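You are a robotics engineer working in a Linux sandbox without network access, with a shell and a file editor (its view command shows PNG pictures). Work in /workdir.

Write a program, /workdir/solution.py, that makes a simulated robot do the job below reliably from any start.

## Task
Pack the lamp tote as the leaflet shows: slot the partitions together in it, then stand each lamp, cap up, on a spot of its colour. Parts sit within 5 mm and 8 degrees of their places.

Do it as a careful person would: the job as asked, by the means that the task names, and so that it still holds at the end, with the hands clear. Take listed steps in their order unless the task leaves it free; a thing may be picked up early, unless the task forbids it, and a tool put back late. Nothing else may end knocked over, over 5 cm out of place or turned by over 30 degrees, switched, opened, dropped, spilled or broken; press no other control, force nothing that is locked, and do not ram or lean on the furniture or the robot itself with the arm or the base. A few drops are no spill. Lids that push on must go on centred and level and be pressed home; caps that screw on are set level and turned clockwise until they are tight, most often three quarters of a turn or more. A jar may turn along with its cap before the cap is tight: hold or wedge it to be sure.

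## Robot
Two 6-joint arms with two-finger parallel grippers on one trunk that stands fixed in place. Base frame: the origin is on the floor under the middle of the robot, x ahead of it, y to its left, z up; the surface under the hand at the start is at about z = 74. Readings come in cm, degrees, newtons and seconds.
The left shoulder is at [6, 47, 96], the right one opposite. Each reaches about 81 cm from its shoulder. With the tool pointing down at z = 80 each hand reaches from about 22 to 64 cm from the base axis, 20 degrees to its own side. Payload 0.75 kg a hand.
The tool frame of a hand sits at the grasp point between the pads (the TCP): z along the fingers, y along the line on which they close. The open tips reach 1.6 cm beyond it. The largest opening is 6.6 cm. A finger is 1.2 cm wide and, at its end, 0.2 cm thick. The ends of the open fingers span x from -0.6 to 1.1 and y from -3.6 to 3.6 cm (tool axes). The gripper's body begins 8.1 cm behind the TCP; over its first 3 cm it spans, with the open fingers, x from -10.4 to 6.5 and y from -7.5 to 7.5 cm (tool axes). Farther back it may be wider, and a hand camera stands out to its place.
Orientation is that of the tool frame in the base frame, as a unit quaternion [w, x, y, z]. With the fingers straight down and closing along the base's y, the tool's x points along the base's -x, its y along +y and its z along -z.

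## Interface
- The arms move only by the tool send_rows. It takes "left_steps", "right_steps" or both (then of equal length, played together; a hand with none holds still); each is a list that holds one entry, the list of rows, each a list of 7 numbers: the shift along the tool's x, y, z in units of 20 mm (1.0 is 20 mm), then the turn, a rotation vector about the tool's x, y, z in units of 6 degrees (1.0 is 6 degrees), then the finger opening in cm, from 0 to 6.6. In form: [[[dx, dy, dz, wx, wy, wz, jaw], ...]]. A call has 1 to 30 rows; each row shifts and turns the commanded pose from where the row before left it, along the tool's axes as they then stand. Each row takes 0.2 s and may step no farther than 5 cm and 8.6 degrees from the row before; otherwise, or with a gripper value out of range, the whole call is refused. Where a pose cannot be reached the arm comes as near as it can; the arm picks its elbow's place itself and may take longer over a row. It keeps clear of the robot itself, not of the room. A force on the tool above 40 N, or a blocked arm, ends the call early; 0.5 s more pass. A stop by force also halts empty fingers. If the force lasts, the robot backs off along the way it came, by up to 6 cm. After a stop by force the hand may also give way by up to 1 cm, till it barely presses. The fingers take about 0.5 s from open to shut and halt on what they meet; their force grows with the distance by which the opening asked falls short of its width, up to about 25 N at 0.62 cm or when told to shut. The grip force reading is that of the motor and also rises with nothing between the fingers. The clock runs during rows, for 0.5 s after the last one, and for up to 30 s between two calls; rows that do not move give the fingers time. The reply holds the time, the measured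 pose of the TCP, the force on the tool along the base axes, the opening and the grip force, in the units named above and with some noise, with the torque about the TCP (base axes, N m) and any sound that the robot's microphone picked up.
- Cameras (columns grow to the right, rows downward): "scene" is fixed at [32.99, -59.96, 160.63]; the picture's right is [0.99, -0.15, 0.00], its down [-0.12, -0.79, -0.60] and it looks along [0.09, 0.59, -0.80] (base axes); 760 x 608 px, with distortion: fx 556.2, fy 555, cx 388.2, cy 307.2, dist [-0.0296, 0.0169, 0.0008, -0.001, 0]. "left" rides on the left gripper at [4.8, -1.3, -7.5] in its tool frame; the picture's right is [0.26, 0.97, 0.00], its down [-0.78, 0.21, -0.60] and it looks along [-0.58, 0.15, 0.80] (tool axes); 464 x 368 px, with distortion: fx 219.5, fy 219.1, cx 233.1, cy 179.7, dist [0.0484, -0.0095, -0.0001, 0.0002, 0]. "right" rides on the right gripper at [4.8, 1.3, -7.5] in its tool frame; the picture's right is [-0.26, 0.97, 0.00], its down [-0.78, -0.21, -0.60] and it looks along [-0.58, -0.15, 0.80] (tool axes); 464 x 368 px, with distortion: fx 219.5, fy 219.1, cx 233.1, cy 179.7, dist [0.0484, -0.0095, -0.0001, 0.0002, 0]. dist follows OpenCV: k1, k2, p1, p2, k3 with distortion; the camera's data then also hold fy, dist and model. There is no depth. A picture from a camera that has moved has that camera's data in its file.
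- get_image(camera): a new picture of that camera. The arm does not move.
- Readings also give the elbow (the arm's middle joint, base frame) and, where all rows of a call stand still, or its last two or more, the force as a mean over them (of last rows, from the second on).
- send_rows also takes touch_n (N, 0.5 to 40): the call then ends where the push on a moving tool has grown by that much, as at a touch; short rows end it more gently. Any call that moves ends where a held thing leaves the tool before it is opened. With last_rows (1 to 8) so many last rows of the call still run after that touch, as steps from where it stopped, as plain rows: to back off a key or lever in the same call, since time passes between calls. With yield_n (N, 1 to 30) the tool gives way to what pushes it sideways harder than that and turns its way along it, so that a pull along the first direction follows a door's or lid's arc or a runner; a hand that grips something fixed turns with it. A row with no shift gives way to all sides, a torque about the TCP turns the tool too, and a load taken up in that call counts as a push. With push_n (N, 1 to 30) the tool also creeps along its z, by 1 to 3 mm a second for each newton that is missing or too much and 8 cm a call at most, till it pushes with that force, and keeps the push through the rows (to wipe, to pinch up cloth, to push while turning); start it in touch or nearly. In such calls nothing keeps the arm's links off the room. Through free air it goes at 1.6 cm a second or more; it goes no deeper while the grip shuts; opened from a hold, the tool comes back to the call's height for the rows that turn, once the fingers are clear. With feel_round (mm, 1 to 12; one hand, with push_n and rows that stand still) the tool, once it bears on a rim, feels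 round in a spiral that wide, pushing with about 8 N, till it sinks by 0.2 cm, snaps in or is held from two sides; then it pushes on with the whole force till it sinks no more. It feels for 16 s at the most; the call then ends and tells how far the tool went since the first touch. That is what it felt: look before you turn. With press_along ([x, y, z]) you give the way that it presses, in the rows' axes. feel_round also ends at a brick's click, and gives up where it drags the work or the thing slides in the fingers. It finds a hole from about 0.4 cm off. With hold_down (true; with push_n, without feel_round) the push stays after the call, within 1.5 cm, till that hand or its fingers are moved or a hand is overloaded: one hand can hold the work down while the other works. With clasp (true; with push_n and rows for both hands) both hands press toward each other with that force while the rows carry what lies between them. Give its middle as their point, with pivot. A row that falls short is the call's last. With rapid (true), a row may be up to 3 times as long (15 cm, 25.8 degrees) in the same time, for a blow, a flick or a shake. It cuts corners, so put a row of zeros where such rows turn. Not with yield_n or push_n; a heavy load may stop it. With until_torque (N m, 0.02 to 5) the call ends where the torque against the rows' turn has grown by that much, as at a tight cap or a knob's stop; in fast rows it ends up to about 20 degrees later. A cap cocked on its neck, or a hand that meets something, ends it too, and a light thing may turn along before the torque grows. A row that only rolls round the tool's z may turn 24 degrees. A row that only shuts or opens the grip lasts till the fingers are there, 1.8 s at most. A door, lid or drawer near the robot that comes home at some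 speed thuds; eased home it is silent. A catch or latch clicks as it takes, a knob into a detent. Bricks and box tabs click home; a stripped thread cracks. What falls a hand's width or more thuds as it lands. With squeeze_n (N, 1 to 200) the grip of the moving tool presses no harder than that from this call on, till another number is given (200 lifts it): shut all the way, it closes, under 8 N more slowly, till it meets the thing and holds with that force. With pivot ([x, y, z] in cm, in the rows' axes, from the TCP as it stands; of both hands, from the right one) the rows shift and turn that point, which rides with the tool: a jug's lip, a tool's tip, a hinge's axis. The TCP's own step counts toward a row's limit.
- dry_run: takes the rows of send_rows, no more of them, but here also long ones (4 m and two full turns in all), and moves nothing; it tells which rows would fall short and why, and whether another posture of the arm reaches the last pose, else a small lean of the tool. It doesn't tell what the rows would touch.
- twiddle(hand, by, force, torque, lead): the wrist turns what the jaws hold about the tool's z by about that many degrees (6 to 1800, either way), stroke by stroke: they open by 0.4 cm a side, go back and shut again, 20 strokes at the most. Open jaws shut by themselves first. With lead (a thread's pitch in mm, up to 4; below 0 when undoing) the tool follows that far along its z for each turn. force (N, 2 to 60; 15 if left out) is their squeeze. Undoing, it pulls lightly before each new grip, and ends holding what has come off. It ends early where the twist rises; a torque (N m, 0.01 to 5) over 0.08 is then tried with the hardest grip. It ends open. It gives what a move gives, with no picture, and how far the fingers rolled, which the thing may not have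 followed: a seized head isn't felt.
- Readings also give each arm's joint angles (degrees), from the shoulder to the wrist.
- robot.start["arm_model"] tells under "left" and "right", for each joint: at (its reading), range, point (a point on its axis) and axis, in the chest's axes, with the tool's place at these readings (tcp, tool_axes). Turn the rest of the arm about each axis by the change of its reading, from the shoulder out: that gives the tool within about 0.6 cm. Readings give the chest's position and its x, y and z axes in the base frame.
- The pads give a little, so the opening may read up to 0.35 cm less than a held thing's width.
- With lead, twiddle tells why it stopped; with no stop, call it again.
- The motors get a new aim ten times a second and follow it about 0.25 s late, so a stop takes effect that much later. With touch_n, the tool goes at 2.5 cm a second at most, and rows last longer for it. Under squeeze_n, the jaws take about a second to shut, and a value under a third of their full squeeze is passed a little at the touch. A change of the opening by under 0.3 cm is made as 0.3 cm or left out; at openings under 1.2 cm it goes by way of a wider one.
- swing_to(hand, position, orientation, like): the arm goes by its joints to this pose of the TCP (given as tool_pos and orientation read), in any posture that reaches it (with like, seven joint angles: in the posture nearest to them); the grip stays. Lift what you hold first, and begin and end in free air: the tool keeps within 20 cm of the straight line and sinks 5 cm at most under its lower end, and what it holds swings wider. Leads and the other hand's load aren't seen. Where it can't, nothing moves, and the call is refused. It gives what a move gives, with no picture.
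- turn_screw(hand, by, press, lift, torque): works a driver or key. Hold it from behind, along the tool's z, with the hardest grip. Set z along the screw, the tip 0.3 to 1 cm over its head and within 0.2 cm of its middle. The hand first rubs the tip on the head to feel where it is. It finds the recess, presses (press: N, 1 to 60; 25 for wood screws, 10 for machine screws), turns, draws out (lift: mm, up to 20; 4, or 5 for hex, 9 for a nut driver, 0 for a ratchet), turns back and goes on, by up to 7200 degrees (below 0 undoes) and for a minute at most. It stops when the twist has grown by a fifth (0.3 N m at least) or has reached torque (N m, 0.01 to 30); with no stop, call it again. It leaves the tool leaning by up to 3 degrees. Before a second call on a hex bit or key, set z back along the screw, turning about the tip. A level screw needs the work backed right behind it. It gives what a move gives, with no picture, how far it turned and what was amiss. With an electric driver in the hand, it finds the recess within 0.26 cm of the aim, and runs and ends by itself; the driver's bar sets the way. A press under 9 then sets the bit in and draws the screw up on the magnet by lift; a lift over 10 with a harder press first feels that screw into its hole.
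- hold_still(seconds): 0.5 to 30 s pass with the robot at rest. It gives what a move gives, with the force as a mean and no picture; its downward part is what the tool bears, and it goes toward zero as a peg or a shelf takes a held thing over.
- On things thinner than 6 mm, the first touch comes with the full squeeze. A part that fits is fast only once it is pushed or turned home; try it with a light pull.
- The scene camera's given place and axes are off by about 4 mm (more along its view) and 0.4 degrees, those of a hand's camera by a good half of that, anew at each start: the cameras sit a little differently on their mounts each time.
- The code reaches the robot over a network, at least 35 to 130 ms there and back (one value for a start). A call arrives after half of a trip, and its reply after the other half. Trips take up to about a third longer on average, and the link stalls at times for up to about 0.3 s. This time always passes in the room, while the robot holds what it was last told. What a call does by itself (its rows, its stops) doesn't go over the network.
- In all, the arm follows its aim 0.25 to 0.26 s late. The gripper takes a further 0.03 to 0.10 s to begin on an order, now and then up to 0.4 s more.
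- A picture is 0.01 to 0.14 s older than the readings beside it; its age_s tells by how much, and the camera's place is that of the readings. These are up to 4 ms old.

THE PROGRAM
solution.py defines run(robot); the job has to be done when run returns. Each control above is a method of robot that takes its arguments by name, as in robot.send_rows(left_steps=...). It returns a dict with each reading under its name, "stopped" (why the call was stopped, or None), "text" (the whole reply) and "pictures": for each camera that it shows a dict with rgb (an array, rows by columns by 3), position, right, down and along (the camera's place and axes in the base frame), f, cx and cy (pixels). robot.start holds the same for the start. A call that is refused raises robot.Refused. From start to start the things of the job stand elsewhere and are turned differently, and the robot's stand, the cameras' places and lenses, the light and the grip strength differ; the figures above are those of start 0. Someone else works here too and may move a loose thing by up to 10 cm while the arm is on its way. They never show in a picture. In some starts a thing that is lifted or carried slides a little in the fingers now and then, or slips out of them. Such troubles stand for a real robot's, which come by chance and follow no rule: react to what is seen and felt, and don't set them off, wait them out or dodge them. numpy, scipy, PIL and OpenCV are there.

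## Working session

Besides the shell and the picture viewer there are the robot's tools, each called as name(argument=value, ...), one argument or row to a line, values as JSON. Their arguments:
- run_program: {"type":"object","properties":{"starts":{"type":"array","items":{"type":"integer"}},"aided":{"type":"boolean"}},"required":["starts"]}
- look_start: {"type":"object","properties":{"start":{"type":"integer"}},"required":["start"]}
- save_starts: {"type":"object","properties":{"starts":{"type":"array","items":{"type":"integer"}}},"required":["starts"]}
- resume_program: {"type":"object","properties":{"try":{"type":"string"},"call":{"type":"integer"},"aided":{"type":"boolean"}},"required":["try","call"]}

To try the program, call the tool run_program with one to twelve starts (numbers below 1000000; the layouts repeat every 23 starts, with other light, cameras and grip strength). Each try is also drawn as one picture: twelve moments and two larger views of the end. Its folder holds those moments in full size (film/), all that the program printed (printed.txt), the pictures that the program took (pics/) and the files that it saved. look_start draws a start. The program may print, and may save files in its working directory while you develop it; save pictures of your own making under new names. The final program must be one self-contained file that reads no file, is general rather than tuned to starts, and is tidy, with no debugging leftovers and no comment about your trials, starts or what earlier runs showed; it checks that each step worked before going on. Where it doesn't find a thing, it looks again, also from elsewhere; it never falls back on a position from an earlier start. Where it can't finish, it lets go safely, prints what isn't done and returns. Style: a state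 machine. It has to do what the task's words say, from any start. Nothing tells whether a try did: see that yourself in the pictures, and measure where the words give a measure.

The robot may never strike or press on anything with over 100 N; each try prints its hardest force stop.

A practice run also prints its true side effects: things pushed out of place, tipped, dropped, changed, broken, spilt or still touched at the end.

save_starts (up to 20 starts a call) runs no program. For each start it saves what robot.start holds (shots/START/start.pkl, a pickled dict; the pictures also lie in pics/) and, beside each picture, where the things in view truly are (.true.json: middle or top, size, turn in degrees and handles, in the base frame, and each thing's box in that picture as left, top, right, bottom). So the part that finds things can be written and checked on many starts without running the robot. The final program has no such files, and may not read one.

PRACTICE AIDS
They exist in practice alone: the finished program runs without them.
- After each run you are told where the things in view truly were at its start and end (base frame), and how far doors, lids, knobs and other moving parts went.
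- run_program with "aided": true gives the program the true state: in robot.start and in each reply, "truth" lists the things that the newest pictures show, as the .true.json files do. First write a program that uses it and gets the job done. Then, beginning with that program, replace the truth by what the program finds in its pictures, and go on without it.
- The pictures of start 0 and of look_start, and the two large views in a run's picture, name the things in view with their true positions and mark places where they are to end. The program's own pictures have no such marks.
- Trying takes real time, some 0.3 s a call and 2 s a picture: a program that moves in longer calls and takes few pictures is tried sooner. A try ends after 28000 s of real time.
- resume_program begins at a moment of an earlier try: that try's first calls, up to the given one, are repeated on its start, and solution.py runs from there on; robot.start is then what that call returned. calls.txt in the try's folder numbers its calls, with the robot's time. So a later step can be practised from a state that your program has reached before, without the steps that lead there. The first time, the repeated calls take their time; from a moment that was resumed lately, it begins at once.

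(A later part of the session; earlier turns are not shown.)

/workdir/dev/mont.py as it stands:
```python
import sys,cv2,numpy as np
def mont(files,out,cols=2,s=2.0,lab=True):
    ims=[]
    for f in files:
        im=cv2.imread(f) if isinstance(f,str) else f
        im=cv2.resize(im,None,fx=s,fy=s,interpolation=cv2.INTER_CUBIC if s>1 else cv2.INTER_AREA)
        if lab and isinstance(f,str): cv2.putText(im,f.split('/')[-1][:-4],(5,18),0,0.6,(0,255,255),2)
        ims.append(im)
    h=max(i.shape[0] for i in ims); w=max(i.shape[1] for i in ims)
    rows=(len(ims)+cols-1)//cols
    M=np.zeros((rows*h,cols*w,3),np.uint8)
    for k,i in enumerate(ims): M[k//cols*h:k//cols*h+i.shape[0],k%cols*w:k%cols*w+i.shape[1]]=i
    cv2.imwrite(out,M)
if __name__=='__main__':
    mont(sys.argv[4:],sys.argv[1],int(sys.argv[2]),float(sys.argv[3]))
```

```bash
cd /workdir && cat src/d_shapes.py src/g_arm.py
```

```text
# ---------------------------------------------------------------- shapes

PITCH = 5.7
# A hand takes things at this distance from its tool point, toward the fingertips.
PAD = 0.8


def grip_at(point, tilt, flipped):
    """The tool's pose with the pads at a point and the fingers leaning toward x."""
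    R = tool_axes(0, tilt * DEG, flipped)
    return pose(R, np.array(point) - PAD * R[:, 2])


class Shape:
    """What all bodies offer: boxes that cover them, marks of colour, and an outline as seen from an eye."""

    round, hides_itself = False, True

    def jaw(self, _):
        """How wide the fingers open for it in some pose."""
        return self.JAW


class Tote(Shape):
    """Origin under its middle, x along its length toward the white spots."""

    name = 'tote'
    HALF = np.array([14.55, 6.0])
    HEIGHT, WALL, FLOOR, SPOT = 5.4, 0.38, 0.4, 1.39

    def spot(self, colour, row):
        return np.array([(colour - 2) * PITCH, row * PITCH / 2, self.FLOOR + 0.06])

    def marks(self):
        rim = np.array([out * (far - 0.2) + along * half * t + UP * self.HEIGHT
                        for out, along, far, half in self.sides() for t in (-0.8, 0, 0.8)])
        spots = [(name, np.array([self.spot(k, row) + [d, 0, 0] for row, d in grid((-1, 1), (-0.6, 0.6))]))
                 for k, name in enumerate(COLOURS)]
        return [('plain', rim)] + spots

    def sides(self):
        for axis, sign in itertools.product((0, 1), (-1, 1)):
            yield np.eye(3)[axis] * sign, np.eye(3)[1 - axis], self.HALF[axis], self.HALF[1 - axis]

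    def boxes(self, T):
        walls = []
        for out, along, far, half in self.sides():
            a, b = out * (far - self.WALL) - along * half, out * far + along * half + UP * self.HEIGHT
            walls.append(box(T, np.minimum(a, b), np.maximum(a, b)))
        return walls + [box(T, (x - 0.3, -0.55, 0), (x + 0.3, 0.55, self.HEIGHT)) for x in (-13.9, 13.9)]

    def outline(self, eye):
        edges = Outline()
        top = UP * self.HEIGHT
        for out, along, far, half in self.sides():
            a, b = out * far - along * (half - 0.5), out * far + along * (half - 0.5)
            facing = (eye @ out - far) / np.linalg.norm(eye - out * far - along * (eye @ along))
            if facing > 0.12:
                edges.line(a + top, b + top, -out, BRIGHT, 0.6)
                edges.line(a, b, UP, NOT_MAT, 1.0)
            elif facing < 0.02:
                edges.line(a + top, b + top, -out, NOT_MAT)
            if facing < -0.1:
                edges.line(a + top - out * self.WALL, b + top - out * self.WALL, out, BRIGHT, 0.6)
        for corner in grid((-1, 1), (-1, 1)):
            beyond = eye[:2] * corner - self.HALF
            if beyond.max() > 0.5 and beyond.min() < 0:
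                foot = np.r_[corner * self.HALF, 0]
                edges.line(foot + 0.8 * UP, foot + top - 0.4 * UP, np.r_[-corner, 0], NOT_MAT, 0.6)
        ring = np.array([heading(a) for a in np.arange(20) * np.pi / 10])
        for colour, row in itertools.product(range(5), (-1, 1)):
            edges.points(self.spot(colour, row) + self.SPOT * ring, np.cross(UP, ring), -ring,
                         BRIGHT if COLOURS[colour] == 'white' else PAINT[colour], 0.3)
        return edges


class Plate(Shape):
    """A partition.  Origin in the middle of its lower edge, x along it."""

    hides_itself = False
    HALF_THICK, HEIGHT = 0.15, 5.0
    JAW, SQUEEZE, HELD, DRIFT = 2.2, 200, (0.1, 0.6), 0.0
    TURNS = [np.eye(4), pose(turn_z(np.pi))]
    # To draw its holder nearer, the fingers may lean it and so gain reach; leaning, it cannot be lifted out.
    LEANS = [turn @ pose(None, 3.5 * UP) @ pose(turn_x(a * DEG)) @ pose(None, -3.5 * UP)
             for turn in TURNS for a in range(-16, 17, 4)]

    def __init__(self, name, length, slots, slots_up):
        self.name, self.half, self.slots = name, length / 2, slots if slots_up else []
        rim = [(-self.half, 0), (self.half, 0), (self.half, 4.2), (self.half - 0.35, 5)]
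        for s in sorted(slots, reverse=True):
            rim += [(s + 0.58, 5), (s + 0.22, 4.2), (s + 0.22, 2.5), (s - 0.22, 2.5), (s - 0.22, 4.2), (s - 0.58, 5)]
        rim += [(0.35 - self.half, 5), (-self.half, 4.2)]
        self.rim = np.array([[x, 0, z] for x, z in rim] if slots_up else [[x, 0, 5 - z] for x, z in rim[::-1]], float)

    def boxes(self, T):
        return [box(T, (-self.half, -self.HALF_THICK, 0), (self.half, self.HALF_THICK, self.HEIGHT))]

    def balls(self):
        along = np.linspace(0.4 - self.half, self.half - 0.4, int(self.half * 1.5))
        return grid(along, [0], [0.4, 2.5, 4.6], [0.4])

    def grips(self):
        """Ways to take it by its faces, from the upper edge, with what each costs, cheapest first."""
        along = [x for x in np.arange(-12.6, 12.7, 0.6 if self.half < 10 else 1.2)
                 if abs(x) < self.half - 0.6 and all(abs(x - s) > 1.1 for s in self.slots)]
        return sorted(((grip_at((x, 0, self.HEIGHT - depth), tilt, flipped),
                        (tilt / 35) ** 2 + (x / 12) ** 2 + 1.5 - depth + 0.3 * flipped)
                       for x, depth, tilt, flipped in itertools.product(along, (1.5, 1.0), range(0, 61, 10), (0, 1))),
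                      key=lambda grip: grip[1])

    def entry(self, grip, skew):
        """Poses, from its place, through which it goes in, and after which of them to look.

        The long one has little play: its far end goes in first, turned by skew, and feels for the wall.
        """
        if not self.slots:
            return [(pose(None, h * UP), check)
                    for h, check in ((5.5, False), (4.0, True), (2.0, False), (-0.05, True))]
        far = -np.sign(grip[0, 3] + 1e-6)
        stages = ((-0.15, 5.5, 0, skew, True), (-0.15, 4.75, 1.4, skew, True), (0.22, 4.75, 1.4, 0, False),
                  (0.2, 4.0, 0, 0, True), (0.05, 2.2, 0, 0, False), (0, -0.05, 0, 0, True))
        return [(pose(turn_z(turn) @ turn_y(far * dip / (2 * self.half)), [far * shift, 0, h]), check)
                for shift, h, dip, turn, check in stages]

    def marks(self):
        return [('card', grid(np.linspace(0.7 - self.half, self.half - 0.7, 7), [0], [1.7, 4.0]))]

    def outline(self, eye):
        edges = Outline()
        across = np.array([0.0, 1, 0])
        for a, b in zip(self.rim, np.roll(self.rim, -1, 0)):
            out = unit(np.cross(across, b - a))
            in_slot = abs(a[0]) < self.half - 1 and min(a[2], b[2]) > 0.5 and max(a[2], b[2]) < 4.5
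            if in_slot and abs(eye[0] - a[0]) > 0.5 * abs(eye[1]):
                continue
            for side in (-1, 1):
                if (eye[1] * side > self.HALF_THICK) != (out @ (eye - a) > 0):
                    face = across * side * self.HALF_THICK
                    edges.line(a + face, b + face, -out - across * side, BROWN, 0.8 if in_slot else 0.4, 0.35)
        return edges


class Holder(Shape):
    """The wooden foot in which partitions stand at first, with those that are still in it."""

    BASE, TOP = 0.8, 2.2

    def __init__(self, name, half, seats, plate):
        self.name, self.half, self.plate = name, np.array(half), plate
        self.seats = [pose(None, [0, y, self.BASE]) for y in seats]

    def boxes(self, T):
        rails = [box(T @ seat, (1 - self.half[0], y - 0.3, 0), (self.half[0] - 1, y + 0.3, self.TOP - self.BASE))
                 for seat in self.seats for y in (-0.52, 0.52)]
        return rails + [box(T, np.r_[-self.half, 0], np.r_[self.half, self.BASE])]

    def balls(self):
        return grid(*(np.linspace(0.4 - half, half - 0.4, int(half * 1.5)) for half in self.half), [0.5], [0.5])

    def marks(self):
        inner, outer = self.half - 0.7, self.half + 1.2
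        corners = grid((-1, 1), (-1, 1))
        return [('card', np.c_[grid((-1, 0, 1), (-1, 0, 1)) * inner, np.full(9, self.BASE)]),
                ('mat', np.c_[corners * outer, np.zeros(4)])]

    def outline(self, eye):
        edges = Outline()
        for axis, sign in itertools.product((0, 1), (-1, 1)):
            out, along = np.eye(3)[axis] * sign, np.eye(3)[1 - axis] * (self.half[1 - axis] - 0.3)
            facing = eye @ out > self.half[axis]
            middle = out * self.half[axis] + UP * (0 if facing else self.BASE)
            edges.line(middle - along, middle + along, UP if facing else -out, BROWN, 0.9 if facing else 0.4)
        return edges


class Group(Shape):
    """Several bodies, each with its pose in a common frame, seen as one."""

    def __init__(self, members):
        self.members = members

    def boxes(self, T):
        return [b for shape, local in self.members for b in shape.boxes(T @ local)]

    def marks(self):
        return [(kind, apply(local, M)) for shape, local in self.members for kind, M in shape.marks()]

    def outline(self, eye):
        edges = Outline()
        for shape, local in self.members:
            S = shape.outline(apply(inv(local), eye)).table()
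            edges.rows.append(np.hstack([apply(local, S[:, :3]), S[:, 3:6] @ local[:3, :3].T,
                                         S[:, 6:9] @ local[:3, :3].T, S[:, 9:]]))
        return edges


class Lamp(Shape):
    """Origin in the middle of its face, z toward the cap."""

    round, hides_itself = True, False
    GLASS = np.array([[0, 2.0], [0.15, 2.21], [0.5, 2.44], [1.0, 2.49], [1.6, 2.44], [2.5, 2.19], [3.7, 1.8],
                      [5.0, 1.34]])
    CAP, NECK, SHOULDER, HEIGHT, SEAL = 1.32, 5.04, 7.25, 7.7, 1.11
    JAW, SQUEEZE, HELD = 4.2, 24, (1.9, 3.0)
    # As it is lowered and let go it strays away from the shoulder by about this much.
    DRIFT = 0.1
    TURNS = [pose(turn_z(a * DEG)) for a in range(0, 360, 15)]
    # On its side it rests on the glass and on the cap, with its axis this many degrees from upright.
    LYING = 101

    def __init__(self, colour):
        self.colour, self.name = colour, COLOURS[colour] + ' lamp'
        self.z = np.r_[np.linspace(0, 1.6, 160, endpoint=False), np.linspace(1.6, 5.0, 160)]
        profile = PchipInterpolator(*self.GLASS.T)
        self.r, self.slope = profile(self.z), profile(self.z, 1)

    def boxes(self, T):
        return [box(T, (-r, -r, a), (r, r, b)) for a, b, r in
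                ((0, 2.3, 2.5), (2.3, 3.6, 2.2), (3.6, self.NECK, 1.8), (self.NECK, self.HEIGHT, self.CAP))]

    def balls(self):
        ring = [np.r_[1.45 * heading(a)[:2], 1.05, 1.05] for a in np.arange(10) * np.pi / 5]
        return np.array(ring + [[0, 0, 3.2, 2.0], [0, 0, 6.3, 1.4]])

    def grips(self):
        """Ways to take it by the cap, with what each costs, cheapest first; the steep ones suit a fallen lamp."""
        ways = [(tilt, 0) for tilt in range(0, 61, 10)] + [(tilt, 0.4) for tilt in range(60, 136, 15)]
        return sorted(((grip_at((0, 0, 6.25), tilt, flipped) @ pose(None, -back * UP),
                        (min(tilt, 60) / 35) ** 2 + (tilt > 40) + max(tilt - 60, 0) / 15 + back + 0.5 * flipped)
                       for (tilt, back), flipped in itertools.product(ways, (0, 1))), key=lambda grip: grip[1])

    def jaw(self, T):
        return self.JAW if T[2, 2] > 0.5 else self.JAW - 0.7

    def lowest(self, T):
        return T[2, 3] + (self.z * T[2, 2] - self.r * np.hypot(T[0, 2], T[1, 2])).min()

    def fallen(self, tilt):
        """Its pose when it leans toward x by so many degrees, with the glass on the ground at the origin."""
        R = turn_y(tilt * DEG)
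        return pose(R, [-1.6 * R[0, 2], 0, -self.lowest(pose(R))])

    def entry(self, *_):
        return [(pose(None, h * UP), check) for h, check in ((5.5, False), (3.2, False), (-0.05, True))]

    def marks(self):
        return [(COLOURS[self.colour], np.array([[1.7, 0, 1], [-1.7, 0, 1], [0, 1.7, 1], [0, -1.7, 1], [0, 0, 2.5]])),
                ('plain', np.array([[0, 0, 6.0], [0, 0, 7.2]])), ('mat', grid((-2.8, 2.8), (-2.8, 2.8), [0]))]

    def glass(self, eye):
        """Points of the glass that face an eye and are not behind the cap."""
        k, angle = grid(np.arange(60, 300, 34), np.arange(12) * np.pi / 6).T
        k, radial = k.astype(int), np.array([heading(a) for a in angle])
        P = radial * self.r[k, None] + np.outer(self.z[k], UP)
        facing = (unit(radial - np.outer(self.slope[k], UP)) * unit(eye - P)).sum(1) > 0.2
        return P[facing & ~hidden(eye, P, self.boxes(np.eye(4))[-1:])]

    def side_marks(self):
        return [(COLOURS[self.colour], np.array([[0, 1.6, 1], [0, -1.6, 1], [0, 0, 0.7], [0, 0, 2.4], [0, 0, 3.8]])),
                ('plain', np.array([[0, 0, 5.8], [0, 0, 6.4], [0, 0, 7.0]])), ('mat', grid([0], (-2.6, 2.6), [6.2]))]

    def outline(self, eye):
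        edges = Outline()
        far = max(np.hypot(eye[0], eye[1]), 1e-3)
        toward = np.array([eye[0], eye[1], 0]) / far if far > 1e-3 else heading(0)
        aside = np.cross(UP, toward)

        def around(cosine, side):
            return np.outer(cosine, toward) + np.outer(side * np.sqrt(1 - cosine ** 2), aside)

        paint = PAINT[self.colour]
        grazing = (self.r + self.slope * (eye[2] - self.z)) / far
        rising = 1 if eye[2] < 0 else -1
        fine = np.interp(np.linspace(-1, 1, 60), grazing[::rising], self.z[::rising])
        z = np.unique(np.r_[fine, self.z[abs(grazing) < 1]])
        cosine = np.clip(np.interp(z, self.z, grazing), -1, 1)
        for side in (-1, 1):
            radial = around(cosine, side)
            P = radial * np.interp(z, self.z, self.r)[:, None] + np.outer(z, UP)
            way = np.r_[0, np.cumsum(np.linalg.norm(np.diff(P, axis=0), axis=1))]
            k = np.unique(np.searchsorted(way, np.arange(0.15, way[-1], 0.3)))
            normal = unit(radial[k] - np.outer(np.interp(z[k], self.z, self.slope), UP))
            behind = np.linalg.norm(np.cross(unit(eye - P[k]), UP * 6.2 - P[k]), axis=1) < self.CAP + 0.25
            free = ~behind | (z[k] > 4) & (eye[2] - 6 < far)
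            if free.any():
                edges.points(P[k][free], unit(np.cross(normal, eye - P[k]))[free], -normal[free], paint, 0.4)
            if far > max(3.0, 0.5 * abs(eye[2] - 6)):
                flank = around(np.array([self.CAP / far]), side)[0]
                foot = self.CAP * flank
                edges.line(foot + 5.6 * UP, foot + self.SHOULDER * UP, -flank, NOT_MAT, 0.7, 0.3)
        ring = np.array([heading(a) for a in np.arange(20) * np.pi / 10])
        if eye[2] > self.SHOULDER + 0.25 * far:
            seen = ring[ring @ toward * far > -1.2 * (eye[2] - self.SHOULDER)]
            edges.points(self.SEAL * seen + self.SHOULDER * UP, np.cross(UP, seen), seen, BRIGHT, 0.6)
        rim = ring[(ring @ toward * far > grazing[0] * far) == (eye[2] > 0)]
        if len(rim):
            edges.points(self.r[0] * rim, np.cross(UP, rim), UP - 0.5 * rim, paint, 0.6)
        front = ring[ring @ toward * far > max(0.5 * far, 3)]
        if len(front) and COLOURS[self.colour] != 'white':
            edges.points(self.CAP * front + self.NECK * UP, np.cross(UP, front), front - UP, paint, 0.6)
        return edges


class Leaflet(Shape):
    """The leaning board.  Origin in the middle of its lower edge, x away from the robot."""

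    name = 'leaflet'
    HALF, LENGTH = 21.05, 30.3
    BOARD = pose(turn_y(30 * DEG), [0, 0, 0.3])

    def boxes(self, T):
        return [box(T @ self.BOARD, (0, -self.HALF, 0), (0.5, self.HALF, self.LENGTH)),
                box(T, (0, -self.HALF, 0), (20, self.HALF, 0.3))]

    def marks(self):
        along = np.linspace(-19, 19, 9)
        border = np.vstack([grid([0], along, [0.8]), grid([0], (-20, 20), (4, 8, 14, 20)),
                            grid([0], along[1::2], [24])])
        return [('white', apply(self.BOARD, border)),
                ('mat', np.vstack([grid([-1.8], along, [0]), grid((1, 4), (-23, 23), [0])]))]

    def outline(self, eye):
        edges = Outline()
        a, b = apply(self.BOARD, grid([0], (-self.HALF, self.HALF), [0]))
        edges.line(a, b, self.BOARD[:3, 2], BRIGHT, 1.0, 1.0)
        for foot in (a, b):
            if (eye[1] - foot[1]) * foot[1] < 0:
                edges.line(foot, foot + 7 * self.BOARD[:3, 2], -foot * [0, 1, 0], BRIGHT, 1.0)
        return edges


TOTE, LEAFLET = Tote(), Leaflet()
LONG = Plate('long partition', 28.0, [PITCH * (k - 1.5) for k in range(4)], True)
SHORT = Plate('short partition', 11.0, [0.0], False)
HOLDERS = [Holder('narrow holder', (9, 2.5), [0], LONG), Holder('wide holder', (5, 8), [-6, -2, 2, 6], SHORT)]
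LAMPS = [Lamp(k) for k in range(len(COLOURS))]


# ---------------------------------------------------------------- arms


class Trouble(Exception):
    """A step did not work out as planned."""


class Arm:
    """One arm, steered in joint space.

    Each joint trails its command by its load and by a friction that changes sides with the
    direction of travel.  Both are added to the commands, and what is left is learned from the
    readings.
    """

    ROW_SHIFT, ROW_TURN = 4.6, 8.0 * DEG
    # A move ends in a slight rolling to and fro (degrees), which brings the joints closer to their aims.
    SHIVER = (0.4, -0.8, 0.8, -0.8, 0.4, 0)

    def __init__(self, robot, rig, side):
        self.robot, self.rig, self.side, self.chain = robot, rig, side, rig.chains[side]
        self.take_readings(robot.start)
        self.order = None
        self.lean = np.zeros(6)
        self.trim = np.zeros((2, 6))
        self.jaw = OPEN
        self.load = self.hold = None

    def take_readings(self, reply):
        self.q, self.posture = self.chain.read(reply, self.side), list(reply[self.side + '_joint angles'])
        self.width = reply[self.side + '_gripper_width']
        self.stopped = reply.get('stopped') or ('out of reach' if 'out of reach' in reply['text'] else None)

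    @property
    def T(self):
        return self.rig.tool(self.side, self.q)

    def trail(self, q, lean):
        """How far the commands must lie from q, with each joint last moved toward lean (-1 to 1)."""
        T, elbow, wrist, axes = self.chain.frames(q)
        hand = wrist + 10 * T[:3, 2] - T[:3, 0]
        level = np.cross(axes, UP)
        upper = (0.8 * elbow + 0.8 * wrist + hand - 2.6 * self.chain.shoulder) @ level[1] / 100
        fore = (0.8 * wrist + hand - 1.8 * elbow) @ level[2] / 50
        roll, pitch = level[3:5] @ (hand - wrist) / 10
        sag = np.array([0, -1.4 * upper, -0.35 * fore, -0.4 * roll, -0.33 * pitch, 0])
        friction = np.array([0.1, 0.36 + 0.78 * abs(upper), 0.42, 0.08, 0.2, 0.12])
        trim = (self.trim[0] * (1 - lean) + self.trim[1] * (1 + lean)) / 2
        return (sag + friction * lean) * DEG + trim

    def sync(self):
        """Give an outright command: rows count from the command before them, so their small errors add up."""
        self.trim /= 2
        order = self.q + self.trail(self.q, np.zeros(6))
        T = self.chain.fk(order)
        x, y, z, w = Rotation.from_matrix(T[:3, :3]).as_quat().tolist()
        try:
            self.take_readings(self.robot.swing_to(hand=self.side, position=T[:3, 3].tolist(),
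                                                   orientation=[w, x, y, z], like=self.posture))
            self.order, self.lean = order, np.zeros(6)
        except self.robot.Refused:
            self.order = self.q if self.order is None else self.order

    def rows(self, a, b):
        """Rows that take the command from the joint angles a to b."""
        A, B = self.chain.fk(a), self.chain.fk(b)
        step = inv(A) @ B
        turn = rotvec(step[:3, :3])
        if np.linalg.norm(step[:3, 3]) > self.ROW_SHIFT or np.linalg.norm(turn) > self.ROW_TURN:
            return self.rows(a, (a + b) / 2) + self.rows((a + b) / 2, b)
        return [np.r_[step[:3, 3] / 2, turn / (6 * DEG), self.jaw].tolist()]

    def send(self, rows, **options):
        for k in range(0, len(rows), 30):
            self.take_readings(self.robot.send_rows(**{self.side + '_steps': [rows[k:k + 30]]}, **options))
            if self.stopped:
                self.order = None
                return False
        return True

    def follow(self, path, learn=True):
        """Pass through these motor angles, one row each; tell whether nothing stopped the arm."""
        if self.order is None:
            self.sync()
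        rows, last, start = [], self.q, self.q
        for q in path:
            lean = np.clip(self.lean + (q - last) / (0.02 * DEG), -1, 1)
            order = q + self.trail(q, lean)
            rows += self.rows(self.order, order)
            self.order, self.lean, last = order, lean, q
        if not self.send(rows + [[0, 0, 0, 0, 0, roll / 6, self.jaw] for roll in self.SHIVER]):
            return False
        if learn and abs(last - self.q).max() < 4 * DEG:
            miss, moved = np.clip(last - self.q, -0.8 * DEG, 0.8 * DEG), abs(self.q - start) > 0.02 * DEG
            for j in np.flatnonzero((abs(self.lean) == 1) & (moved | (miss * self.lean > 0))):
                self.trim[:, j] += 0.4 * miss[j]
                self.trim[int(self.lean[j] > 0), j] += 0.15 * miss[j]
        return True

    def miss(self, T):
        """How far the fingers, or any part of the load, lie from where the tool pose T has them."""
        P = grid((-2, 2), (-2, 2), [PAD]) if self.load is None else apply(self.hold, self.load.shape.balls()[:, :3])
        return np.linalg.norm(apply(T, P) - apply(self.T, P), axis=1).max()

    def settle(self, T, within=0.12, tries=10):
        """Close in on the tool pose T in free air, asking less at the last tries; joints near enough are left alone."""
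        q = self.rig.motors(self.side, T)
        for k in range(tries):
            if self.miss(T) < within * max(1, (k - 3) / 2):
                break
            off = np.array([self.miss(self.rig.tool(self.side, self.q + step)) for step in np.diag(q - self.q)])
            if not self.follow([np.where(off > min(within / 2.5, off.max() / 2), q, self.q)]):
                break

    def holds(self):
        return self.load is not None and self.load.shape.HELD[0] < self.width < self.load.shape.HELD[1]

    def check_load(self):
        if not self.holds():
            raise Trouble('the %s is not in the fingers' % self.load.shape.name)

    def take(self, thing, T, grip):
        """Close on a thing on which the tool pose T has this grip; tell whether it is held.

        The pads draw the thing into their plane.
        """
        self.grip(0, thing.shape.SQUEEZE)
        if not thing.shape.HELD[0] < self.width < thing.shape.HELD[1]:
            return False
        pads = pose(None, PAD * UP)
        off = twist_between(pads, inv(self.T) @ T @ pads) * [0, 1, 0, 1, 0, 1]
        self.load, self.hold = thing, twisted(pads, off) @ inv(grip @ pads)
        return True

    def grip(self, jaw, squeeze=200):
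        if self.order is None:
            self.sync()
        self.jaw = jaw
        self.send([[0, 0, 0, 0, 0, 0, jaw]] * 2, squeeze_n=squeeze)
```

```bash
cd /workdir && cat src/h_cell.py src/f_space.py; cat dev/drop2.py dev/dbg.py
```

```text
# ---------------------------------------------------------------- moving about

# How far from the shoulder the wrist is sent by choice, and at need.
REACH, FULL_REACH = 59.6, 60.35
# Hands and loads travel above this level, over the caps of all lamps wherever they may stand.
TRAVEL_Z = TABLE_Z + 9.0
STAND = box(np.eye(4), (-40, -62, 0), (18.8, 62, 83.4))
# The far side of the table is kept out of until the leaflet, the one tall thing, has been found.
UNSEEN = box(np.eye(4), (60, -60, 0), (110, 60, 102))


class Thing:
    """A body with its pose T: in the room, or in the frame of the base that it stands in."""

    def __init__(self, shape, T, base=None, cov=None):
        self.shape, self.T, self.base, self.cov = shape, T, base, cov
        self.doubted = False


class Mover:
    """Plans and makes the arms' moves among the things that are known."""

    def __init__(self, robot):
        self.robot = robot
        self.rig = Rig(robot.start)
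        self.arms = [Arm(robot, self.rig, side) for side in SIDES]
        self.tote = Thing(TOTE, None)
        self.things = []
        self.rng = np.random.default_rng(1)
        self.troubles = 0

    def whim(self):
        """A random cost that grows as troubles repeat, so that a retry goes about things differently."""
        return 0.5 * (self.troubles - 1) * self.rng.random() if self.troubles > 1 else 0

    def other(self, arm):
        return self.arms[arm is self.arms[0]]

    def where(self, thing):
        for arm in self.arms:
            if arm.load is thing:
                return arm.T @ arm.hold
        if thing is self.tote:
            return self.rig.tote
        return thing.T if thing.base is None else self.where(thing.base) @ thing.T

    def resting(self):
        return [thing for thing in self.things if all(thing is not arm.load for arm in self.arms)]

    def hand(self, arm):
        """The balls of the gripper and of its load, in the tool's frame."""
        balls = hand_balls(max(arm.width, arm.jaw))
        return balls if arm.load is None else np.vstack([balls, moved_balls(arm.hold, arm.load.shape.balls())])

    def balls(self, arm, q, hand):
        return arm_balls(arm.chain, self.rig.tool(arm.side, q), q, hand)

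    def space(self, level=TABLE_Z, without=(), arm=None):
        """The room with the things at rest and, where given, an arm as it stands."""
        boxes, posts = [STAND], []
        if not any(thing.shape is LEAFLET for thing in self.things):
            boxes.append(UNSEEN)
        for thing in self.resting():
            if thing not in without:
                (posts if thing.shape.round else boxes).extend(thing.shape.boxes(self.where(thing)))
        balls = () if arm is None else self.balls(arm, arm.q, self.hand(arm)) + [0, 0, 0, 1.0]
        return Space(level, boxes, posts, balls)

    def gap(self, arm, space, path, hand):
        return min(space.gaps(np.vstack([self.balls(arm, q, hand) for q in path[k:k + 8]])).min()
                   for k in range(0, len(path), 8))

    def solve(self, arm, T, slack=1.0):
        """Motor angles for the tool pose, or None near a limit of the arm; slack (0 to 1) says how near."""
        q, margin = self.rig.motors(arm.side, T), (1 + 3 * slack) * DEG
        if q is None or q[4] < 10 * DEG + margin or self.stretch(arm, T) > FULL_REACH + slack * (REACH - FULL_REACH):
            return None
        in_range = ((q > arm.chain.low + margin) & (q < arm.chain.high - margin)).all()
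        return q if in_range and own_gap(arm.chain, q) > slack - 0.6 else None

    def wrist(self, arm, T):
        """The way from the shoulder to the wrist."""
        return T[:3, 3] - arm.chain.hand * T[:3, 2] - arm.chain.shoulder - self.rig.errors(arm.side)[2, 3:]

    def stretch(self, arm, T):
        return np.linalg.norm(self.wrist(arm, T))

    def drawn_in(self, arm, T, reach):
        """T, shifted level toward the shoulder as far as it takes to be in reach."""
        w = self.wrist(arm, T)
        far = np.hypot(w[0], w[1]) - np.sqrt(max(reach ** 2 - w[2] ** 2, 1.0))
        return shifted(T, -max(far, 0) * unit(w * [1, 1, 0]))

    def ascent(self, arm, T, hand, straight):
        """Tool poses from T up to the travel level: plumb at first, then leaning in where the arm runs out."""
        rise = max(TRAVEL_Z + 0.6 - (apply(T, hand[:, :3])[:, 2] - hand[:, 3]).min(), straight)
        reach = max(REACH - 0.05, self.stretch(arm, shifted(T, straight * UP)))
        return [shifted(T, h * UP) if h <= straight else self.drawn_in(arm, shifted(T, h * UP), reach)
                for h in np.linspace(0, rise, int(np.ceil(rise)) + 1)]

    def column(self, arm, T, hand, straight, slack=0.0):
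        """The motor angles of such an ascent, or None if it is beyond the arm."""
        path = [self.solve(arm, above, slack) for above in self.ascent(arm, T, hand, straight)]
        if any(q is None for q in path) or abs(np.diff(path, axis=0)).max(initial=0) > 10 * DEG:
            return None
        return path

    def line(self, arm, a, b, step):
        """Motor angles from a (left out) to b, so close that no part of the hand steps farther."""
        A, B = arm.chain.fk(a), arm.chain.fk(b)
        span = max(np.linalg.norm(B[:3, 3] - A[:3, 3]), abs(b - a) @ [30, 25, 20, 10, 12, 12])
        n = max(1, int(np.ceil(span / step)))
        return [a + (b - a) * (k + 1) / n for k in range(n)]

    def detours(self, arm, q):
        """Postures above q, nearer to the shoulder or drawn back along the tool, that a route may pass through."""
        T, out = self.rig.tool(arm.side, q), [q]
        above = [self.drawn_in(arm, shifted(T, rise * UP), reach)
                 for rise, reach in ((2.5, 59), (7, 56), (12, 48), (14, 38))]
        for via in (self.solve(arm, tool) for tool in above + [T @ pose(None, -9 * UP)]):
            if via is not None and abs(via - q).max() < 100 * DEG:
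                out.append(via)
        return out

    def route(self, arm, goal, start=None):
        """Corners of a free way to the motor angles goal above the travel level, or None."""
        start = arm.q if start is None else start
        hand, space = self.hand(arm), self.space(TRAVEL_Z, arm=self.other(arm))

        def room(path):
            return min(self.gap(arm, space, path, hand), 2.2 + min(own_gap(arm.chain, q) for q in path))

        def free(a, b):
            least = min(need[0] if a is start else 1.5, need[1] if b is goal else 1.5)
            return room(self.line(arm, a, b, 2.5)) >= least

        need = [min(1.5, room([q]) - 0.15) for q in (start, goal)]
        if need[1] < -0.6:
            return None
        ups = [a for a in self.detours(arm, start) if a is start or free(start, a)]
        downs = [b for b in self.detours(arm, goal) if b is goal or free(b, goal)]
        pairs = sorted(itertools.product(range(len(ups)), range(len(downs))), key=sum)
        for i, j in pairs:
            if free(ups[i], downs[j]):
                return [ups[i]] * (i > 0) + [downs[j]] * (j > 0) + [goal]
        for _ in range(60):
            a, b = ups[self.rng.integers(len(ups))], downs[self.rng.integers(len(downs))]
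            via = (a + b) / 2 + self.rng.normal(size=6) * [20, 15, 15, 15, 15, 30] * DEG - [0, 0.3, 0, 0, 0, 0]
            if self.solve(arm, self.rig.tool(arm.side, via)) is not None and via[4] > 14 * DEG \
                    and free(a, via) and free(via, b):
                return [a] * (a is not start) + [via] + [b] * (b is not goal) + [goal]
        return None

    def travel(self, arm, column):
        """Go to the last of these motor angles, with the other arm out of the way of all of them."""
        other = self.other(arm)
        beside = Space(0, balls=self.balls(other, other.q, self.hand(other)))
        corners = None if self.gap(arm, beside, column, self.hand(arm)) < 2.5 else self.route(arm, column[-1])
        if corners is None:
            self.park(other)
        self.run(arm, corners or self.route(arm, column[-1]))

    def run(self, arm, corners):
        if corners is None:
            raise Trouble('there is no free way for the %s arm' % arm.side)
        path, last = [], arm.q
        for q in corners:
            path += self.line(arm, last, q, 4.0 if arm.load is None else 3.0)
            last = q
        ease = [(arm.q * 2 + path[0]) / 3] + path[:-1]
        if not arm.follow(ease + [(ease[-1] + path[-1] * 2) / 3, path[-1]]):
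            raise Trouble('the %s arm was stopped: %s' % (arm.side, arm.stopped))

    def park(self, arm):
        side = np.sign(arm.chain.shoulder[1])
        goal = self.solve(arm, pose(tool_axes(0, 0), [34, 50 * side, 102]))
        corners = self.route(arm, goal)
        if corners is not None and abs(goal - arm.q).max() > 3 * DEG:
            self.run(arm, corners)

    def vantages(self, arm, target, distances, cost, keep_out=()):
        """Free postures with the target in clear sight, cheapest first.

        cost rates the direction of sight and the distance; keep_out lists further balls to avoid.
        """
        seat = self.rig.seat(arm.side)
        ray = seat[:3, :3] @ turn_x(13 * DEG) @ UP
        away = target - arm.chain.shoulder
        options = []
        for turn, tilt, roll, distance in itertools.product(
                (-50, -25, 0, 25, 50), (-20, 0, 20, 40, 55), (-90, -45, 0, 45, 90), distances):
            R = tool_axes(np.arctan2(away[1], away[0]) + turn * DEG, tilt * DEG) @ turn_z(roll * DEG)
            sight = R @ ray
            T = pose(R, target - distance * sight - R @ seat[:3, 3])
            q = self.solve(arm, T) if T[2, 3] > TRAVEL_Z + 2 else None
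            if q is not None:
                options.append((cost(sight, distance) + 0.15 * np.linalg.norm(q - arm.q) + self.whim(), q))
        hand, space = self.hand(arm), self.space(TRAVEL_Z - 1.0, arm=self.other(arm))
        space.balls = np.vstack([space.balls, np.reshape(keep_out, (-1, 4))])
        for _, q in sorted(options, key=first):
            eye = self.rig.camera(arm.side, q)[:3, 3]
            beam = np.c_[eye + (target - eye) * np.linspace(0, 0.7, 10)[:, None], np.linspace(0, 1.5, 10)]
            if self.gap(arm, space, [q], hand) > 1.5 and Space(0, balls=space.balls).gaps(beam).min() > 0:
                yield q


# ---------------------------------------------------------------- room to move

OPEN = 6.6
FINGER_BALLS = 28


@functools.lru_cache(64)
def hand_balls(jaw):
    """Balls (x, y, z, radius) that cover the gripper, fingers first, in the tool's frame."""
    balls = []
    for z in (1.3, 0.7, 0.0, -0.9, -2.0, -3.3, -4.8):
        r = max(0.25, 0.1 + 0.15 * (1.6 - z))
        for x, side in itertools.product((0.55 + 0.17 * (1.6 - z) - r / 2, -0.55 - 0.33 * (1.6 - z) + r / 2), (-1, 1)):
            balls.append([x, side * (jaw / 2 + r - 0.04 * (1.6 - z) * (z > 0)), z, r])
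    balls += [[x, side * (jaw / 2 + 1.1), -6.4, 1.7] for x in (-1.5, 1.5) for side in (-1, 1)]
    balls += [[x, y, -9.6, 2.0] for x in (-1.1, 1.1) for y in (-6.2, -3.1, 0, 3.1, 6.2)]
    balls += [[5.0, y, -8.6, 1.4] for y in (-1.3, 1.3)]
    balls += [[-9.2, y, -12.4, 3.1] for y in (-1, 1)]
    balls += [[-5.0, 0, -13, 2.5], [0, 0, -13.5, 4.4], [0, 0, -17, 4.4], [0, 0, -21, 4.4]]
    return np.array(balls)


def moved_balls(T, balls):
    return np.c_[apply(T, balls[:, :3]), balls[:, 3]]


def arm_balls(chain, T, q, hand):
    """The hand's balls at the tool pose T, followed by those of the two long links."""
    _, elbow, wrist, _ = chain.frames(q)
    t = np.linspace(0, 1, 7)[:-1, None]
    links = np.vstack([elbow + (wrist - elbow) * t, chain.shoulder + (elbow - chain.shoulder) * t])
    return np.vstack([moved_balls(T, hand), np.c_[links, np.full(len(links), 5.0)]])


def own_gap(chain, q):
    """The room between the hand and its own arm's foot and upper link, which only a folded arm can lack."""
    if q[2] < 125 * DEG:
        return np.inf
    T, elbow, _, _ = chain.frames(q)
    foot = [box(pose(None, chain.shoulder), (-r, -r, -14), (r, r, top)) for r, top in ((12, -6), (9.5, -3))]
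    link = np.linspace(np.r_[chain.shoulder, 6.5], np.r_[elbow, 6.5], 12)
    return Space(0, posts=foot, balls=link).gaps(moved_balls(T, hand_balls(OPEN))).min()


class Space:
    """Obstacles: the table up to a level, boxes, upright-in-their-frame posts, and balls."""

    def __init__(self, level, boxes=(), posts=(), balls=()):
        solids = list(boxes) + list(posts)
        self.level, self.balls = level, np.reshape(balls, (-1, 4))
        self.round = np.arange(len(solids)) >= len(boxes)
        self.axes = np.reshape([T[:3, :3] for T, _, _ in solids], (-1, 3, 3))
        self.middle = np.reshape([apply(T, (low + high) / 2) for T, low, high in solids], (-1, 3))
        self.half = np.reshape([(high - low) / 2 for _, low, high in solids], (-1, 3))

    def gaps(self, balls, limit=5.0):
        """Each ball's distance from the nearest obstacle, up to the limit."""
        P, r = balls[:, :3], balls[:, 3]
        gap = np.minimum(P[:, 2] - self.level - r, limit)
        extent = np.einsum('mij,mj->mi', abs(self.axes), self.half) + limit
        close = (abs(P[:, None] - self.middle) < extent + r[:, None, None]).all(-1)
        i, m = np.nonzero(close)
        local = abs(np.einsum('nj,njk->nk', P[i] - self.middle[m], self.axes[m]))
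        post = self.round[m]
        local[post, 0], local[post, 1] = np.hypot(local[post, 0], local[post, 1]), 0
        beyond = local - self.half[m]
        distance = np.linalg.norm(np.maximum(beyond, 0), axis=1) + np.minimum(beyond.max(1), 0)
        np.minimum.at(gap, i, distance - r[i])
        if len(self.balls):
            gap = np.minimum(gap, (cdist(P, self.balls[:, :3]) - self.balls[:, 3]).min(1) - r)
        return gap


_D = dict(armed=False, done=set(), rng=None)
_carry2, _send2, _recover2, _choose2 = Job.carry, Arm.send, Job.recover, Job.choose
def carry(J):
    key = len(J.contents(J.tote)) + 15 - len(GOALS)
    _D['armed'] = J.thing.shape.round and key not in _D['done'] and J.goal is not None
    if _D['armed']: _D['done'].add(key)
    return _carry2(J)
Job.carry = carry
def send(a, rows, **o):
    if _D['armed'] and a.load is not None and len(rows) > 7:
        _D['armed'] = False
        rng = np.random.default_rng(int(abs(a.q[0]) * 1e6))
        k = int(rng.integers(1, max(2, min(14, len(rows) - 6))))
        rows = [list(r) for r in rows[:k + 3]]
        for r in rows[k:]: r[6] = 4.2
        _send2(a, rows)
        a.jaw, a.order, a.stopped = 4.2, None, 'TEST DROP'
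        return False
    return _send2(a, rows, **o)
Arm.send = send
def recover(J):
    if J.troubles >= 4 and J.carrier is None and J.open_goals() and J.open_goals()[0].shape.round:
        g = J.open_goals()[0]
        for s in STEPS:
            if g in s: s.remove(g)
        GOALS.remove(g); J.troubles = 0
        print('GIVEUP', g.shape.name, 'view', _S['n'])
    return _recover2(J)
Job.recover = recover
_print2 = print
def print(*a, **k):
    if 'TEST DROP' in str(a[0]): _log('>>>', *a)
    else: _print2(*a, **k)
import pickle, time
np.set_printoptions(precision=2, suppress=True, linewidth=200)
_LOG = open('log.txt', 'w')
def _log(*a):
    print(*a, file=_LOG); _LOG.flush()
_S = dict(truth=None, n=0, calls=0, job=None, clock=0, pics=0)
_KEY = {'tote': 'tote', 'long': 'long partition', 'short': 'short partition'}
def _truth(shape, T):
    if not _S['truth']: return ''
    c = apply(T, [0, 0, {'tote': 2.7}.get(shape.name, getattr(shape, 'HEIGHT', 0) / 2)])
    w = shape.name.split()[0]
    ts = [t for t in _S['truth'] if (t['name'].startswith(w) or w == 'tote' and 'tote' in t['name'])]
    if not ts: return 'no truth'
    t = min(ts, key=lambda t: np.linalg.norm(c - t['centre']))
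    return 'est-true %s dyaw %.1f tilt %.1f/%s' % (c - t['centre'], 0 if shape.round else wrap(2 * (flat_of(T)[2] - t['yaw'] * DEG)) / 2 / DEG, np.degrees(np.arccos(min(1, T[2, 2]))), t.get('tilt'))
class _Robot:
    def __init__(s, r): s.r = r; s.start = r.start; s.Refused = r.Refused
    def __getattr__(s, n):
        f = getattr(s.r, n)
        def g(**k):
            try: o = f(**k)
            except s.Refused as e:
                _log('   REFUSED', n, e); raise
            _S['calls'] += 1
            if o.get('truth'): _S['truth'] = o['truth']
            if 'clock' in o: _S['clock'] = o['clock']
            if o.get('stopped') or 'out of reach' in o['text']: _log('   STOPPED', n, o['stopped'], [l for l in o['text'].split('\n') if l.split(':')[0].strip() not in o])
            elif n != 'get_image':
                extra = [l for l in o['text'].split('\n') if not l.split(':')[0].strip() in o and l.strip()]
                if extra and extra != _S.get('extra'): _log('   text', extra)
                _S['extra'] = extra
            if n == 'get_image': _S['pic'] = o['pictures'][k['camera']]['rgb']; _S['pics'] += 1
            else: _S['reply'] = o
            return o
        return g
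def _wrap(cls, name, after=None, before=None):
    f = getattr(cls, name)
    def g(self, *a, **k):
        if before: before(self, *a, **k)
        r = f(self, *a, **k)
        if after: after(self, r, *a, **k)
        return r
    g.__name__ = name
    setattr(cls, name, g)
_ALL = [TOTE, LEAFLET, LONG, SHORT] + HOLDERS + LAMPS
def _state(J):
    ix = lambda t: None if t is None else J.things.index(t)
    return dict(x=J.rig.x.copy(), P=J.rig.P.copy(), mat=J.mat.copy(),
                things=[(_ALL.index(t.shape), t.T, ix(t.base), t.cov) for t in J.things],
                arms=[dict(q=a.q, width=a.width, jaw=a.jaw, load=ix(a.load), hold=a.hold) for a in J.arms])
def _snapped(J, v, *a):
    v.n = _S['n']; _S['n'] += 1
    d = {k: x for k, x in v.__dict__.items() if k not in ('rgb', '_kinds', 'blocked')}
    pickle.dump(dict(view=d, png=cv2.imencode('.jpg', np.asarray(_S['pic'])[..., :3], [1, 97, cv2.IMWRITE_JPEG_SAMPLING_FACTOR, cv2.IMWRITE_JPEG_SAMPLING_FACTOR_444])[1], blocked=cv2.imencode('.png', v.blocked)[1], state=_state(J), truth=_S['truth'], call=_S['calls']), _VIEWS); _VIEWS.flush()
_VIEWS = open('views.pkl', 'wb')
_wrap(Looker, 'snap', _snapped); _wrap(Looker, 'overview', _snapped)
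_fi = Fit.__init__
def _fit(self, *a, **k):
    _fi(self, *a, **k); _S['fit'] = self
Fit.__init__ = _fit
_wrap(Rig, 'learn', before=lambda r, fn, fit: _S.update(tf=(fit.hits, fit.seen, twist_between(r.tote, fit.T) / ([DEG] * 3 + [1] * 3))))
_wrap(Looker, 'track_tote', lambda J, r, v: _log('   v%d %s tote' % (v.n, v.side), r, *(('%d/%d' % _S['tf'][:2], _S['tf'][2], 'jumps', J.tote_jumps, _truth(TOTE, J.rig.tote)) if r else ('%d/%d' % (_S['fit'].hits, _S['fit'].seen),))))
_wrap(Looker, 'review', lambda J, r, v, *a: _log('   v%d confirms' % v.n, [t.shape.name[:6] for t in v.confirms], 'missing', [s.name for s in J.missing()]))
_wrap(Looker, 'fit_load', before=lambda J, arm, vs, *a: _S.update(hold=arm.hold),
      after=lambda J, r, arm, vs, *a: _log('   v%s load' % [v.n for v in vs], arm.hold is not _S['hold'], '%d/%d' % (_S['fit'].hits, _S['fit'].seen), 'slid', twist_between(np.eye(4), pose(None, -PAD * UP) @ arm.hold @ inv(_S['hold']) @ pose(None, PAD * UP)) / ([DEG] * 3 + [1] * 3), 'w', arm.width, _truth(arm.load.shape, J.where(arm.load))))
_wrap(Arm, 'settle', before=lambda a, T, *r: _S.update(m0=(a.miss(T), _S['calls'])), after=lambda a, r, T, *x: _log('   settle %.2f -> %.2f in %d' % (_S['m0'][0], a.miss(T), _S['calls'] - _S['m0'][1])))
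_wrap(Arm, 'grip', lambda a, r, *x: _log('   grip', a.side, x, 'width', a.width, 'force', _S['reply'][a.side + '_finger_force']))
_wrap(Job, 'lower', lambda J, r, arm, P: _log('   lower', r, 'off', (lambda x: np.r_[P[:3, :3].T @ x[:3] / DEG, P[:3, :3].T @ x[3:]])(twist_between(P, J.where(arm.load))), 'F', _S['reply'][arm.side + '_contact_force']))
_wrap(Looker, 'add_lamp', lambda J, r, vs, lamp, g: _log('   v%s add_lamp' % [v.n for v in vs], lamp.name, len(g), lamp not in J.missing(), _truth(lamp, J.where(J.things[-1]))))
_wrap(Looker, 'recheck', lambda J, r, vs: _log('   packed', ' '.join('%s %.2f/%.1f' % (t.shape.name[:2], *min(g.error(t.T) for s in STEPS for g in s if g.shape is t.shape)) for t in J.contents(J.tote))))
def _acc(t):
    G = t.grip; p = apply(G, PAD * UP)
    return '%s x %.1f z %.1f tilt %.0f flip %d lean %.0f cost %.2f' % (t.arm.side, p[0], p[2], np.degrees(np.arccos(-G[2, 2])), G[1, 1] < 0, np.degrees(np.arccos(min(1, t.turn[2, 2]))), t.cost)
def _enter(name):
    def before(J):
        _log('%s t=%.0f call=%d cpu=%.0f' % (name.upper(), _S['clock'], _S['calls'], time.process_time()), *((J.thing.shape.name, J.where(J.thing)[:3, 3], _acc(J.take), 'goal', J.goal and J.goal.T[:2, 3]) if name == 'fetch' else (_acc(J.put),) if name == 'insert' else ()))
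    return before
for _n in _STATES if '_STATES' in globals() else ('calibrate', 'survey', 'choose', 'fetch', 'tow', 'carry', 'set_down', 'hand_over', 'insert', 'recover', 'search', 'inspect', 'finish'):
    if hasattr(Job, _n): _wrap(Job, _n, before=_enter(_n))
_print = print
def print(*a, **k):
    _print(*a, **k)
    if 'file' not in k: _print('>>>', *a, file=_LOG)
def run(robot):
    pickle.dump({k: v for k, v in robot.start.items()}, open('start.pkl', 'wb'))
    J = Job(_Robot(robot))
    try:
        J.execute()
    except Exception:
        import traceback; print(traceback.format_exc())
    print('calls', _S['calls'], 'pics', _S['pics'], 'clock', _S['clock'], 'cpu %.0f' % time.process_time())
    for t in J.things: _log(t.shape.name, J.where(t)[:3, 3], flat_of(J.where(t))[2] / DEG)

_FOL = open('follow.pkl', 'wb')
def _fb(a, path, learn=True): _S['fb'] = (a.q.copy(), None if a.order is None else a.order.copy(), a.lean.copy(), a.trim.copy(), _S['clock'])
def _fa(a, r, path, learn=True): pickle.dump((a.side, _S['fb'], np.array(path), a.order, a.q.copy(), learn, a.load is not None, _S['clock']), _FOL); _FOL.flush()
_wrap(Arm, 'follow', _fa, _fb)
```

```bash
cd /workdir && cat dev/resume.py dev/lib.py dev/show.py dev/ed.py; ls runs | tail -40; df -h . | tail -1
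```

```text
"""usage: resume.py RUN VIEW extra.py ; builds solution.py that restores the state saved at VIEW"""
import sys,base64,subprocess; sys.path.insert(0,'/workdir/dev')
from lib import *
r=Replay(int(sys.argv[1]) if sys.argv[1].isdigit() else sys.argv[1]); n=int(sys.argv[2])
st=dict(r.start); st['pictures']={k:dict(p,rgb=p['rgb'][:8,:8]) for k,p in st['pictures'].items()}; st.pop('truth',None)
blob=base64.b64encode(pickle.dumps((st,r.rec[n]['state']))).decode()
open('/workdir/tmp/res.py','w').write('''
import base64
def restore(robot):
    st0,st=pickle.loads(base64.b64decode(%r))
    pickle.dump(st0, open('start.pkl', 'wb'))
    R=_Robot(robot); R.start=st0; J=Job(R)
    J.rig.x,J.rig.P,J.mat=st['x'].copy(),st['P'].copy(),st['mat'].copy()
    J.things=[J.tote if k==0 else Thing(_ALL[k],T,None,cov) for k,T,b,cov in st['things']]
    for t,(k,T,b,cov) in zip(J.things,st['things']): t.base=None if b is None else J.things[b]
    now=R.hold_still(seconds=0.5)
    for a,d in zip(J.arms,st['arms']):
        a.take_readings(now); a.jaw,a.hold=d['jaw'],d['hold']; a.load=None if d['load'] is None else J.things[d['load']]
        if a.load is not None: J.thing=a.load
    return J
'''%blob)
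subprocess.run(['python','/workdir/dev/build.py','/workdir/dev/dbg.py','/workdir/tmp/res.py']+sys.argv[3:])
print('call',r.rec[n].get('call'))
import pickle,glob,sys,json,time
sys.path.insert(0,'/workdir/dev')
from mont import mont
for _f in sorted(glob.glob('/workdir/src/*.py')): exec(compile(open(_f).read(),_f,'exec'))
np.set_printoptions(precision=3,suppress=True,linewidth=200)
def _uv(view,shape,T,boxes):
    eye=view.T[:3,3]; P=apply(T,shape.outline(apply(inv(T),eye)).table()[:,:3])
    return view.project(P[view.sees(P)&~hidden(eye,P,list(boxes)+(shape.boxes(T) if shape.hides_itself else []))])
def draw(view,items,s=2,boxes=(),blocked=True,gamma=0.75,im=None):
    if im is not None: blocked=False
    else: im=cv2.resize((255*np.clip(view.rgb[:,:,::-1]/255,0,1)**gamma).astype(np.uint8),None,fx=s,fy=s,interpolation=cv2.INTER_CUBIC)
    if blocked:
        cs,_=cv2.findContours(cv2.resize(view.blocked,None,fx=s,fy=s,interpolation=cv2.INTER_NEAREST),cv2.RETR_LIST,cv2.CHAIN_APPROX_NONE)
        cv2.drawContours(im,cs,-1,(255,200,0),1)
    for shape,T in items:
        p=Probe(view,shape,T,boxes,3)
        if not p.n: continue
        o,c=p.matches(1.1)
        for uv,a,b in zip(_uv(view,shape,T,boxes),o,c):
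            cv2.circle(im,tuple(np.rint(((uv+.5)*s-.5)*16).astype(int).tolist()),int(8*s),(255,0,255) if (b>.2 and abs(a)<1) else (0,255,255),-1,cv2.LINE_AA,4)
    return im
def loadV(d):
    out=[]
    for x in d:
        v=View.__new__(View); v.__dict__=dict(x); v.rgb=v.rgb.astype(np.float32); out.append(v)
    return out
def tp(t): return flat_pose(t['centre'][0],t['centre'][1],t['yaw']*DEG)
def rect(v,o,ex,ey,xr,yr,s=40,step=1):
    X,Y=np.meshgrid(np.arange(xr[0],xr[1],1/s),np.arange(yr[1],yr[0],-1/s))
    uv=v.project(np.array(o)+X[...,None]*ex+Y[...,None]*ey).astype(np.float32)
    im=cv2.remap((255*np.clip(v.rgb[:,:,::-1]/255,0,1)**.75).astype(np.uint8),uv,None,cv2.INTER_CUBIC)
    for x in np.arange(np.ceil(xr[0]),xr[1],step):
        for y in np.arange(np.ceil(yr[0]),yr[1],step):
            cv2.circle(im,(int(round((x-xr[0])*s)),int(round((yr[1]-y)*s))),2 if x==0 or y==0 else 1,(255,0,255) if x%5==0 or y%5==0 else (0,255,255),-1)
    return im
ALL = [TOTE, LEAFLET, LONG, SHORT] + HOLDERS + LAMPS
class Replay:
    class Refused(Exception): pass
    def __init__(s,run):
        d=glob.glob('/workdir/runs/%03d_*'%run if isinstance(run,int) else '/workdir/runs/'+run)[0]; s.dir=d
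        s.start=pickle.load(open(d+'/start.pkl','rb')); s.rec=[]; f=open(d+'/views.pkl','rb')
        while True:
            try: s.rec.append(pickle.load(f))
            except Exception: break
    def view(s,n):
        r=s.rec[n]; v=View.__new__(View); v.__dict__=dict(r['view']); v._kinds=None
        v.rgb=cv2.GaussianBlur(cv2.imdecode(r['png'],1).astype(np.float32),(0,0),.7)*v.gain.astype(np.float32); v.blocked=cv2.imdecode(r['blocked'],0); v.truth=r['truth']; return v
    def job(s,n):
        st=s.rec[n]['state']; J=Job(s); J.rig.x,J.rig.P,J.mat=st['x'].copy(),st['P'].copy(),st['mat'].copy()
        J.things=[J.tote if k==0 else Thing(ALL[k],T,None,cov) for k,T,b,cov in st['things']]
        for t,(k,T,b,cov) in zip(J.things,st['things']): t.base=None if b is None else J.things[b]
        for a,d in zip(J.arms,st['arms']):
            a.q,a.width,a.jaw,a.hold=d['q'],d['width'],d['jaw'],d['hold']; a.load=None if d['load'] is None else J.things[d['load']]
        return J
    def show(s,n,sc=2,after=False):
        J=s.job(min(n+after,len(s.rec)-1)); v=s.view(n); im=draw(v,[],sc)
        for t in J.things:
            im=draw(v,[(t.shape,J.where(t))],sc,J.screens([t]),im=im)
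        cv2.putText(im,'v%d %s'%(n,v.side),(5,20),0,.7,(255,255,255),2); return im
import sys; sys.path.insert(0,'/workdir/dev')
from lib import *
r=Replay(int(sys.argv[1]) if sys.argv[1].isdigit() else sys.argv[1]); ns=sys.argv[2:]
sc=1.4 if len(ns)<=4 else 1.0
ims=[r.show(int(n.rstrip('+')),sc,n.endswith('+')) for n in ns]
h,w=368*sc,464*sc
mont([cv2.resize(i,(int(w),int(h))) for i in ims],'/workdir/tmp/a.png',2 if len(ns)<=4 else 3,1)
def sub(f,a,b,n=1):
    f='/workdir/'+f; s=open(f).read(); assert s.count(a)>=1,(f,a); assert n==0 or s.count(a)==1,('many',f,a); open(f,'w').write(s.replace(a,b))
def between(f,a,b,new):
    f='/workdir/'+f; s=open(f).read(); i=s.index(a); j=s.index(b,i) if b else len(s); open(f,'w').write(s[:i]+new+s[j:])
029_start2030
029_start2031
029_start2033
029_start2034
030_start2003
030_start2014
030_start2022
030_start2028
030_start2031
030_start2034
031_start3000
031_start3001
031_start3002
031_start3003
031_start3004
031_start3005
031_start3006
031_start3007
031_start3008
031_start3009
031_start3010
031_start3011
032_start3006
032_start3012
032_start3013
032_start3014
032_start3015
032_start3016
032_start3017
032_start3018
032_start3019
032_start3020
032_start3021
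032_start3022
033_start3023
033_start3024
033_start3025
033_start3026
033_start3027
033_start3028
/dev/vda        252G   11G   71G  13% /
```

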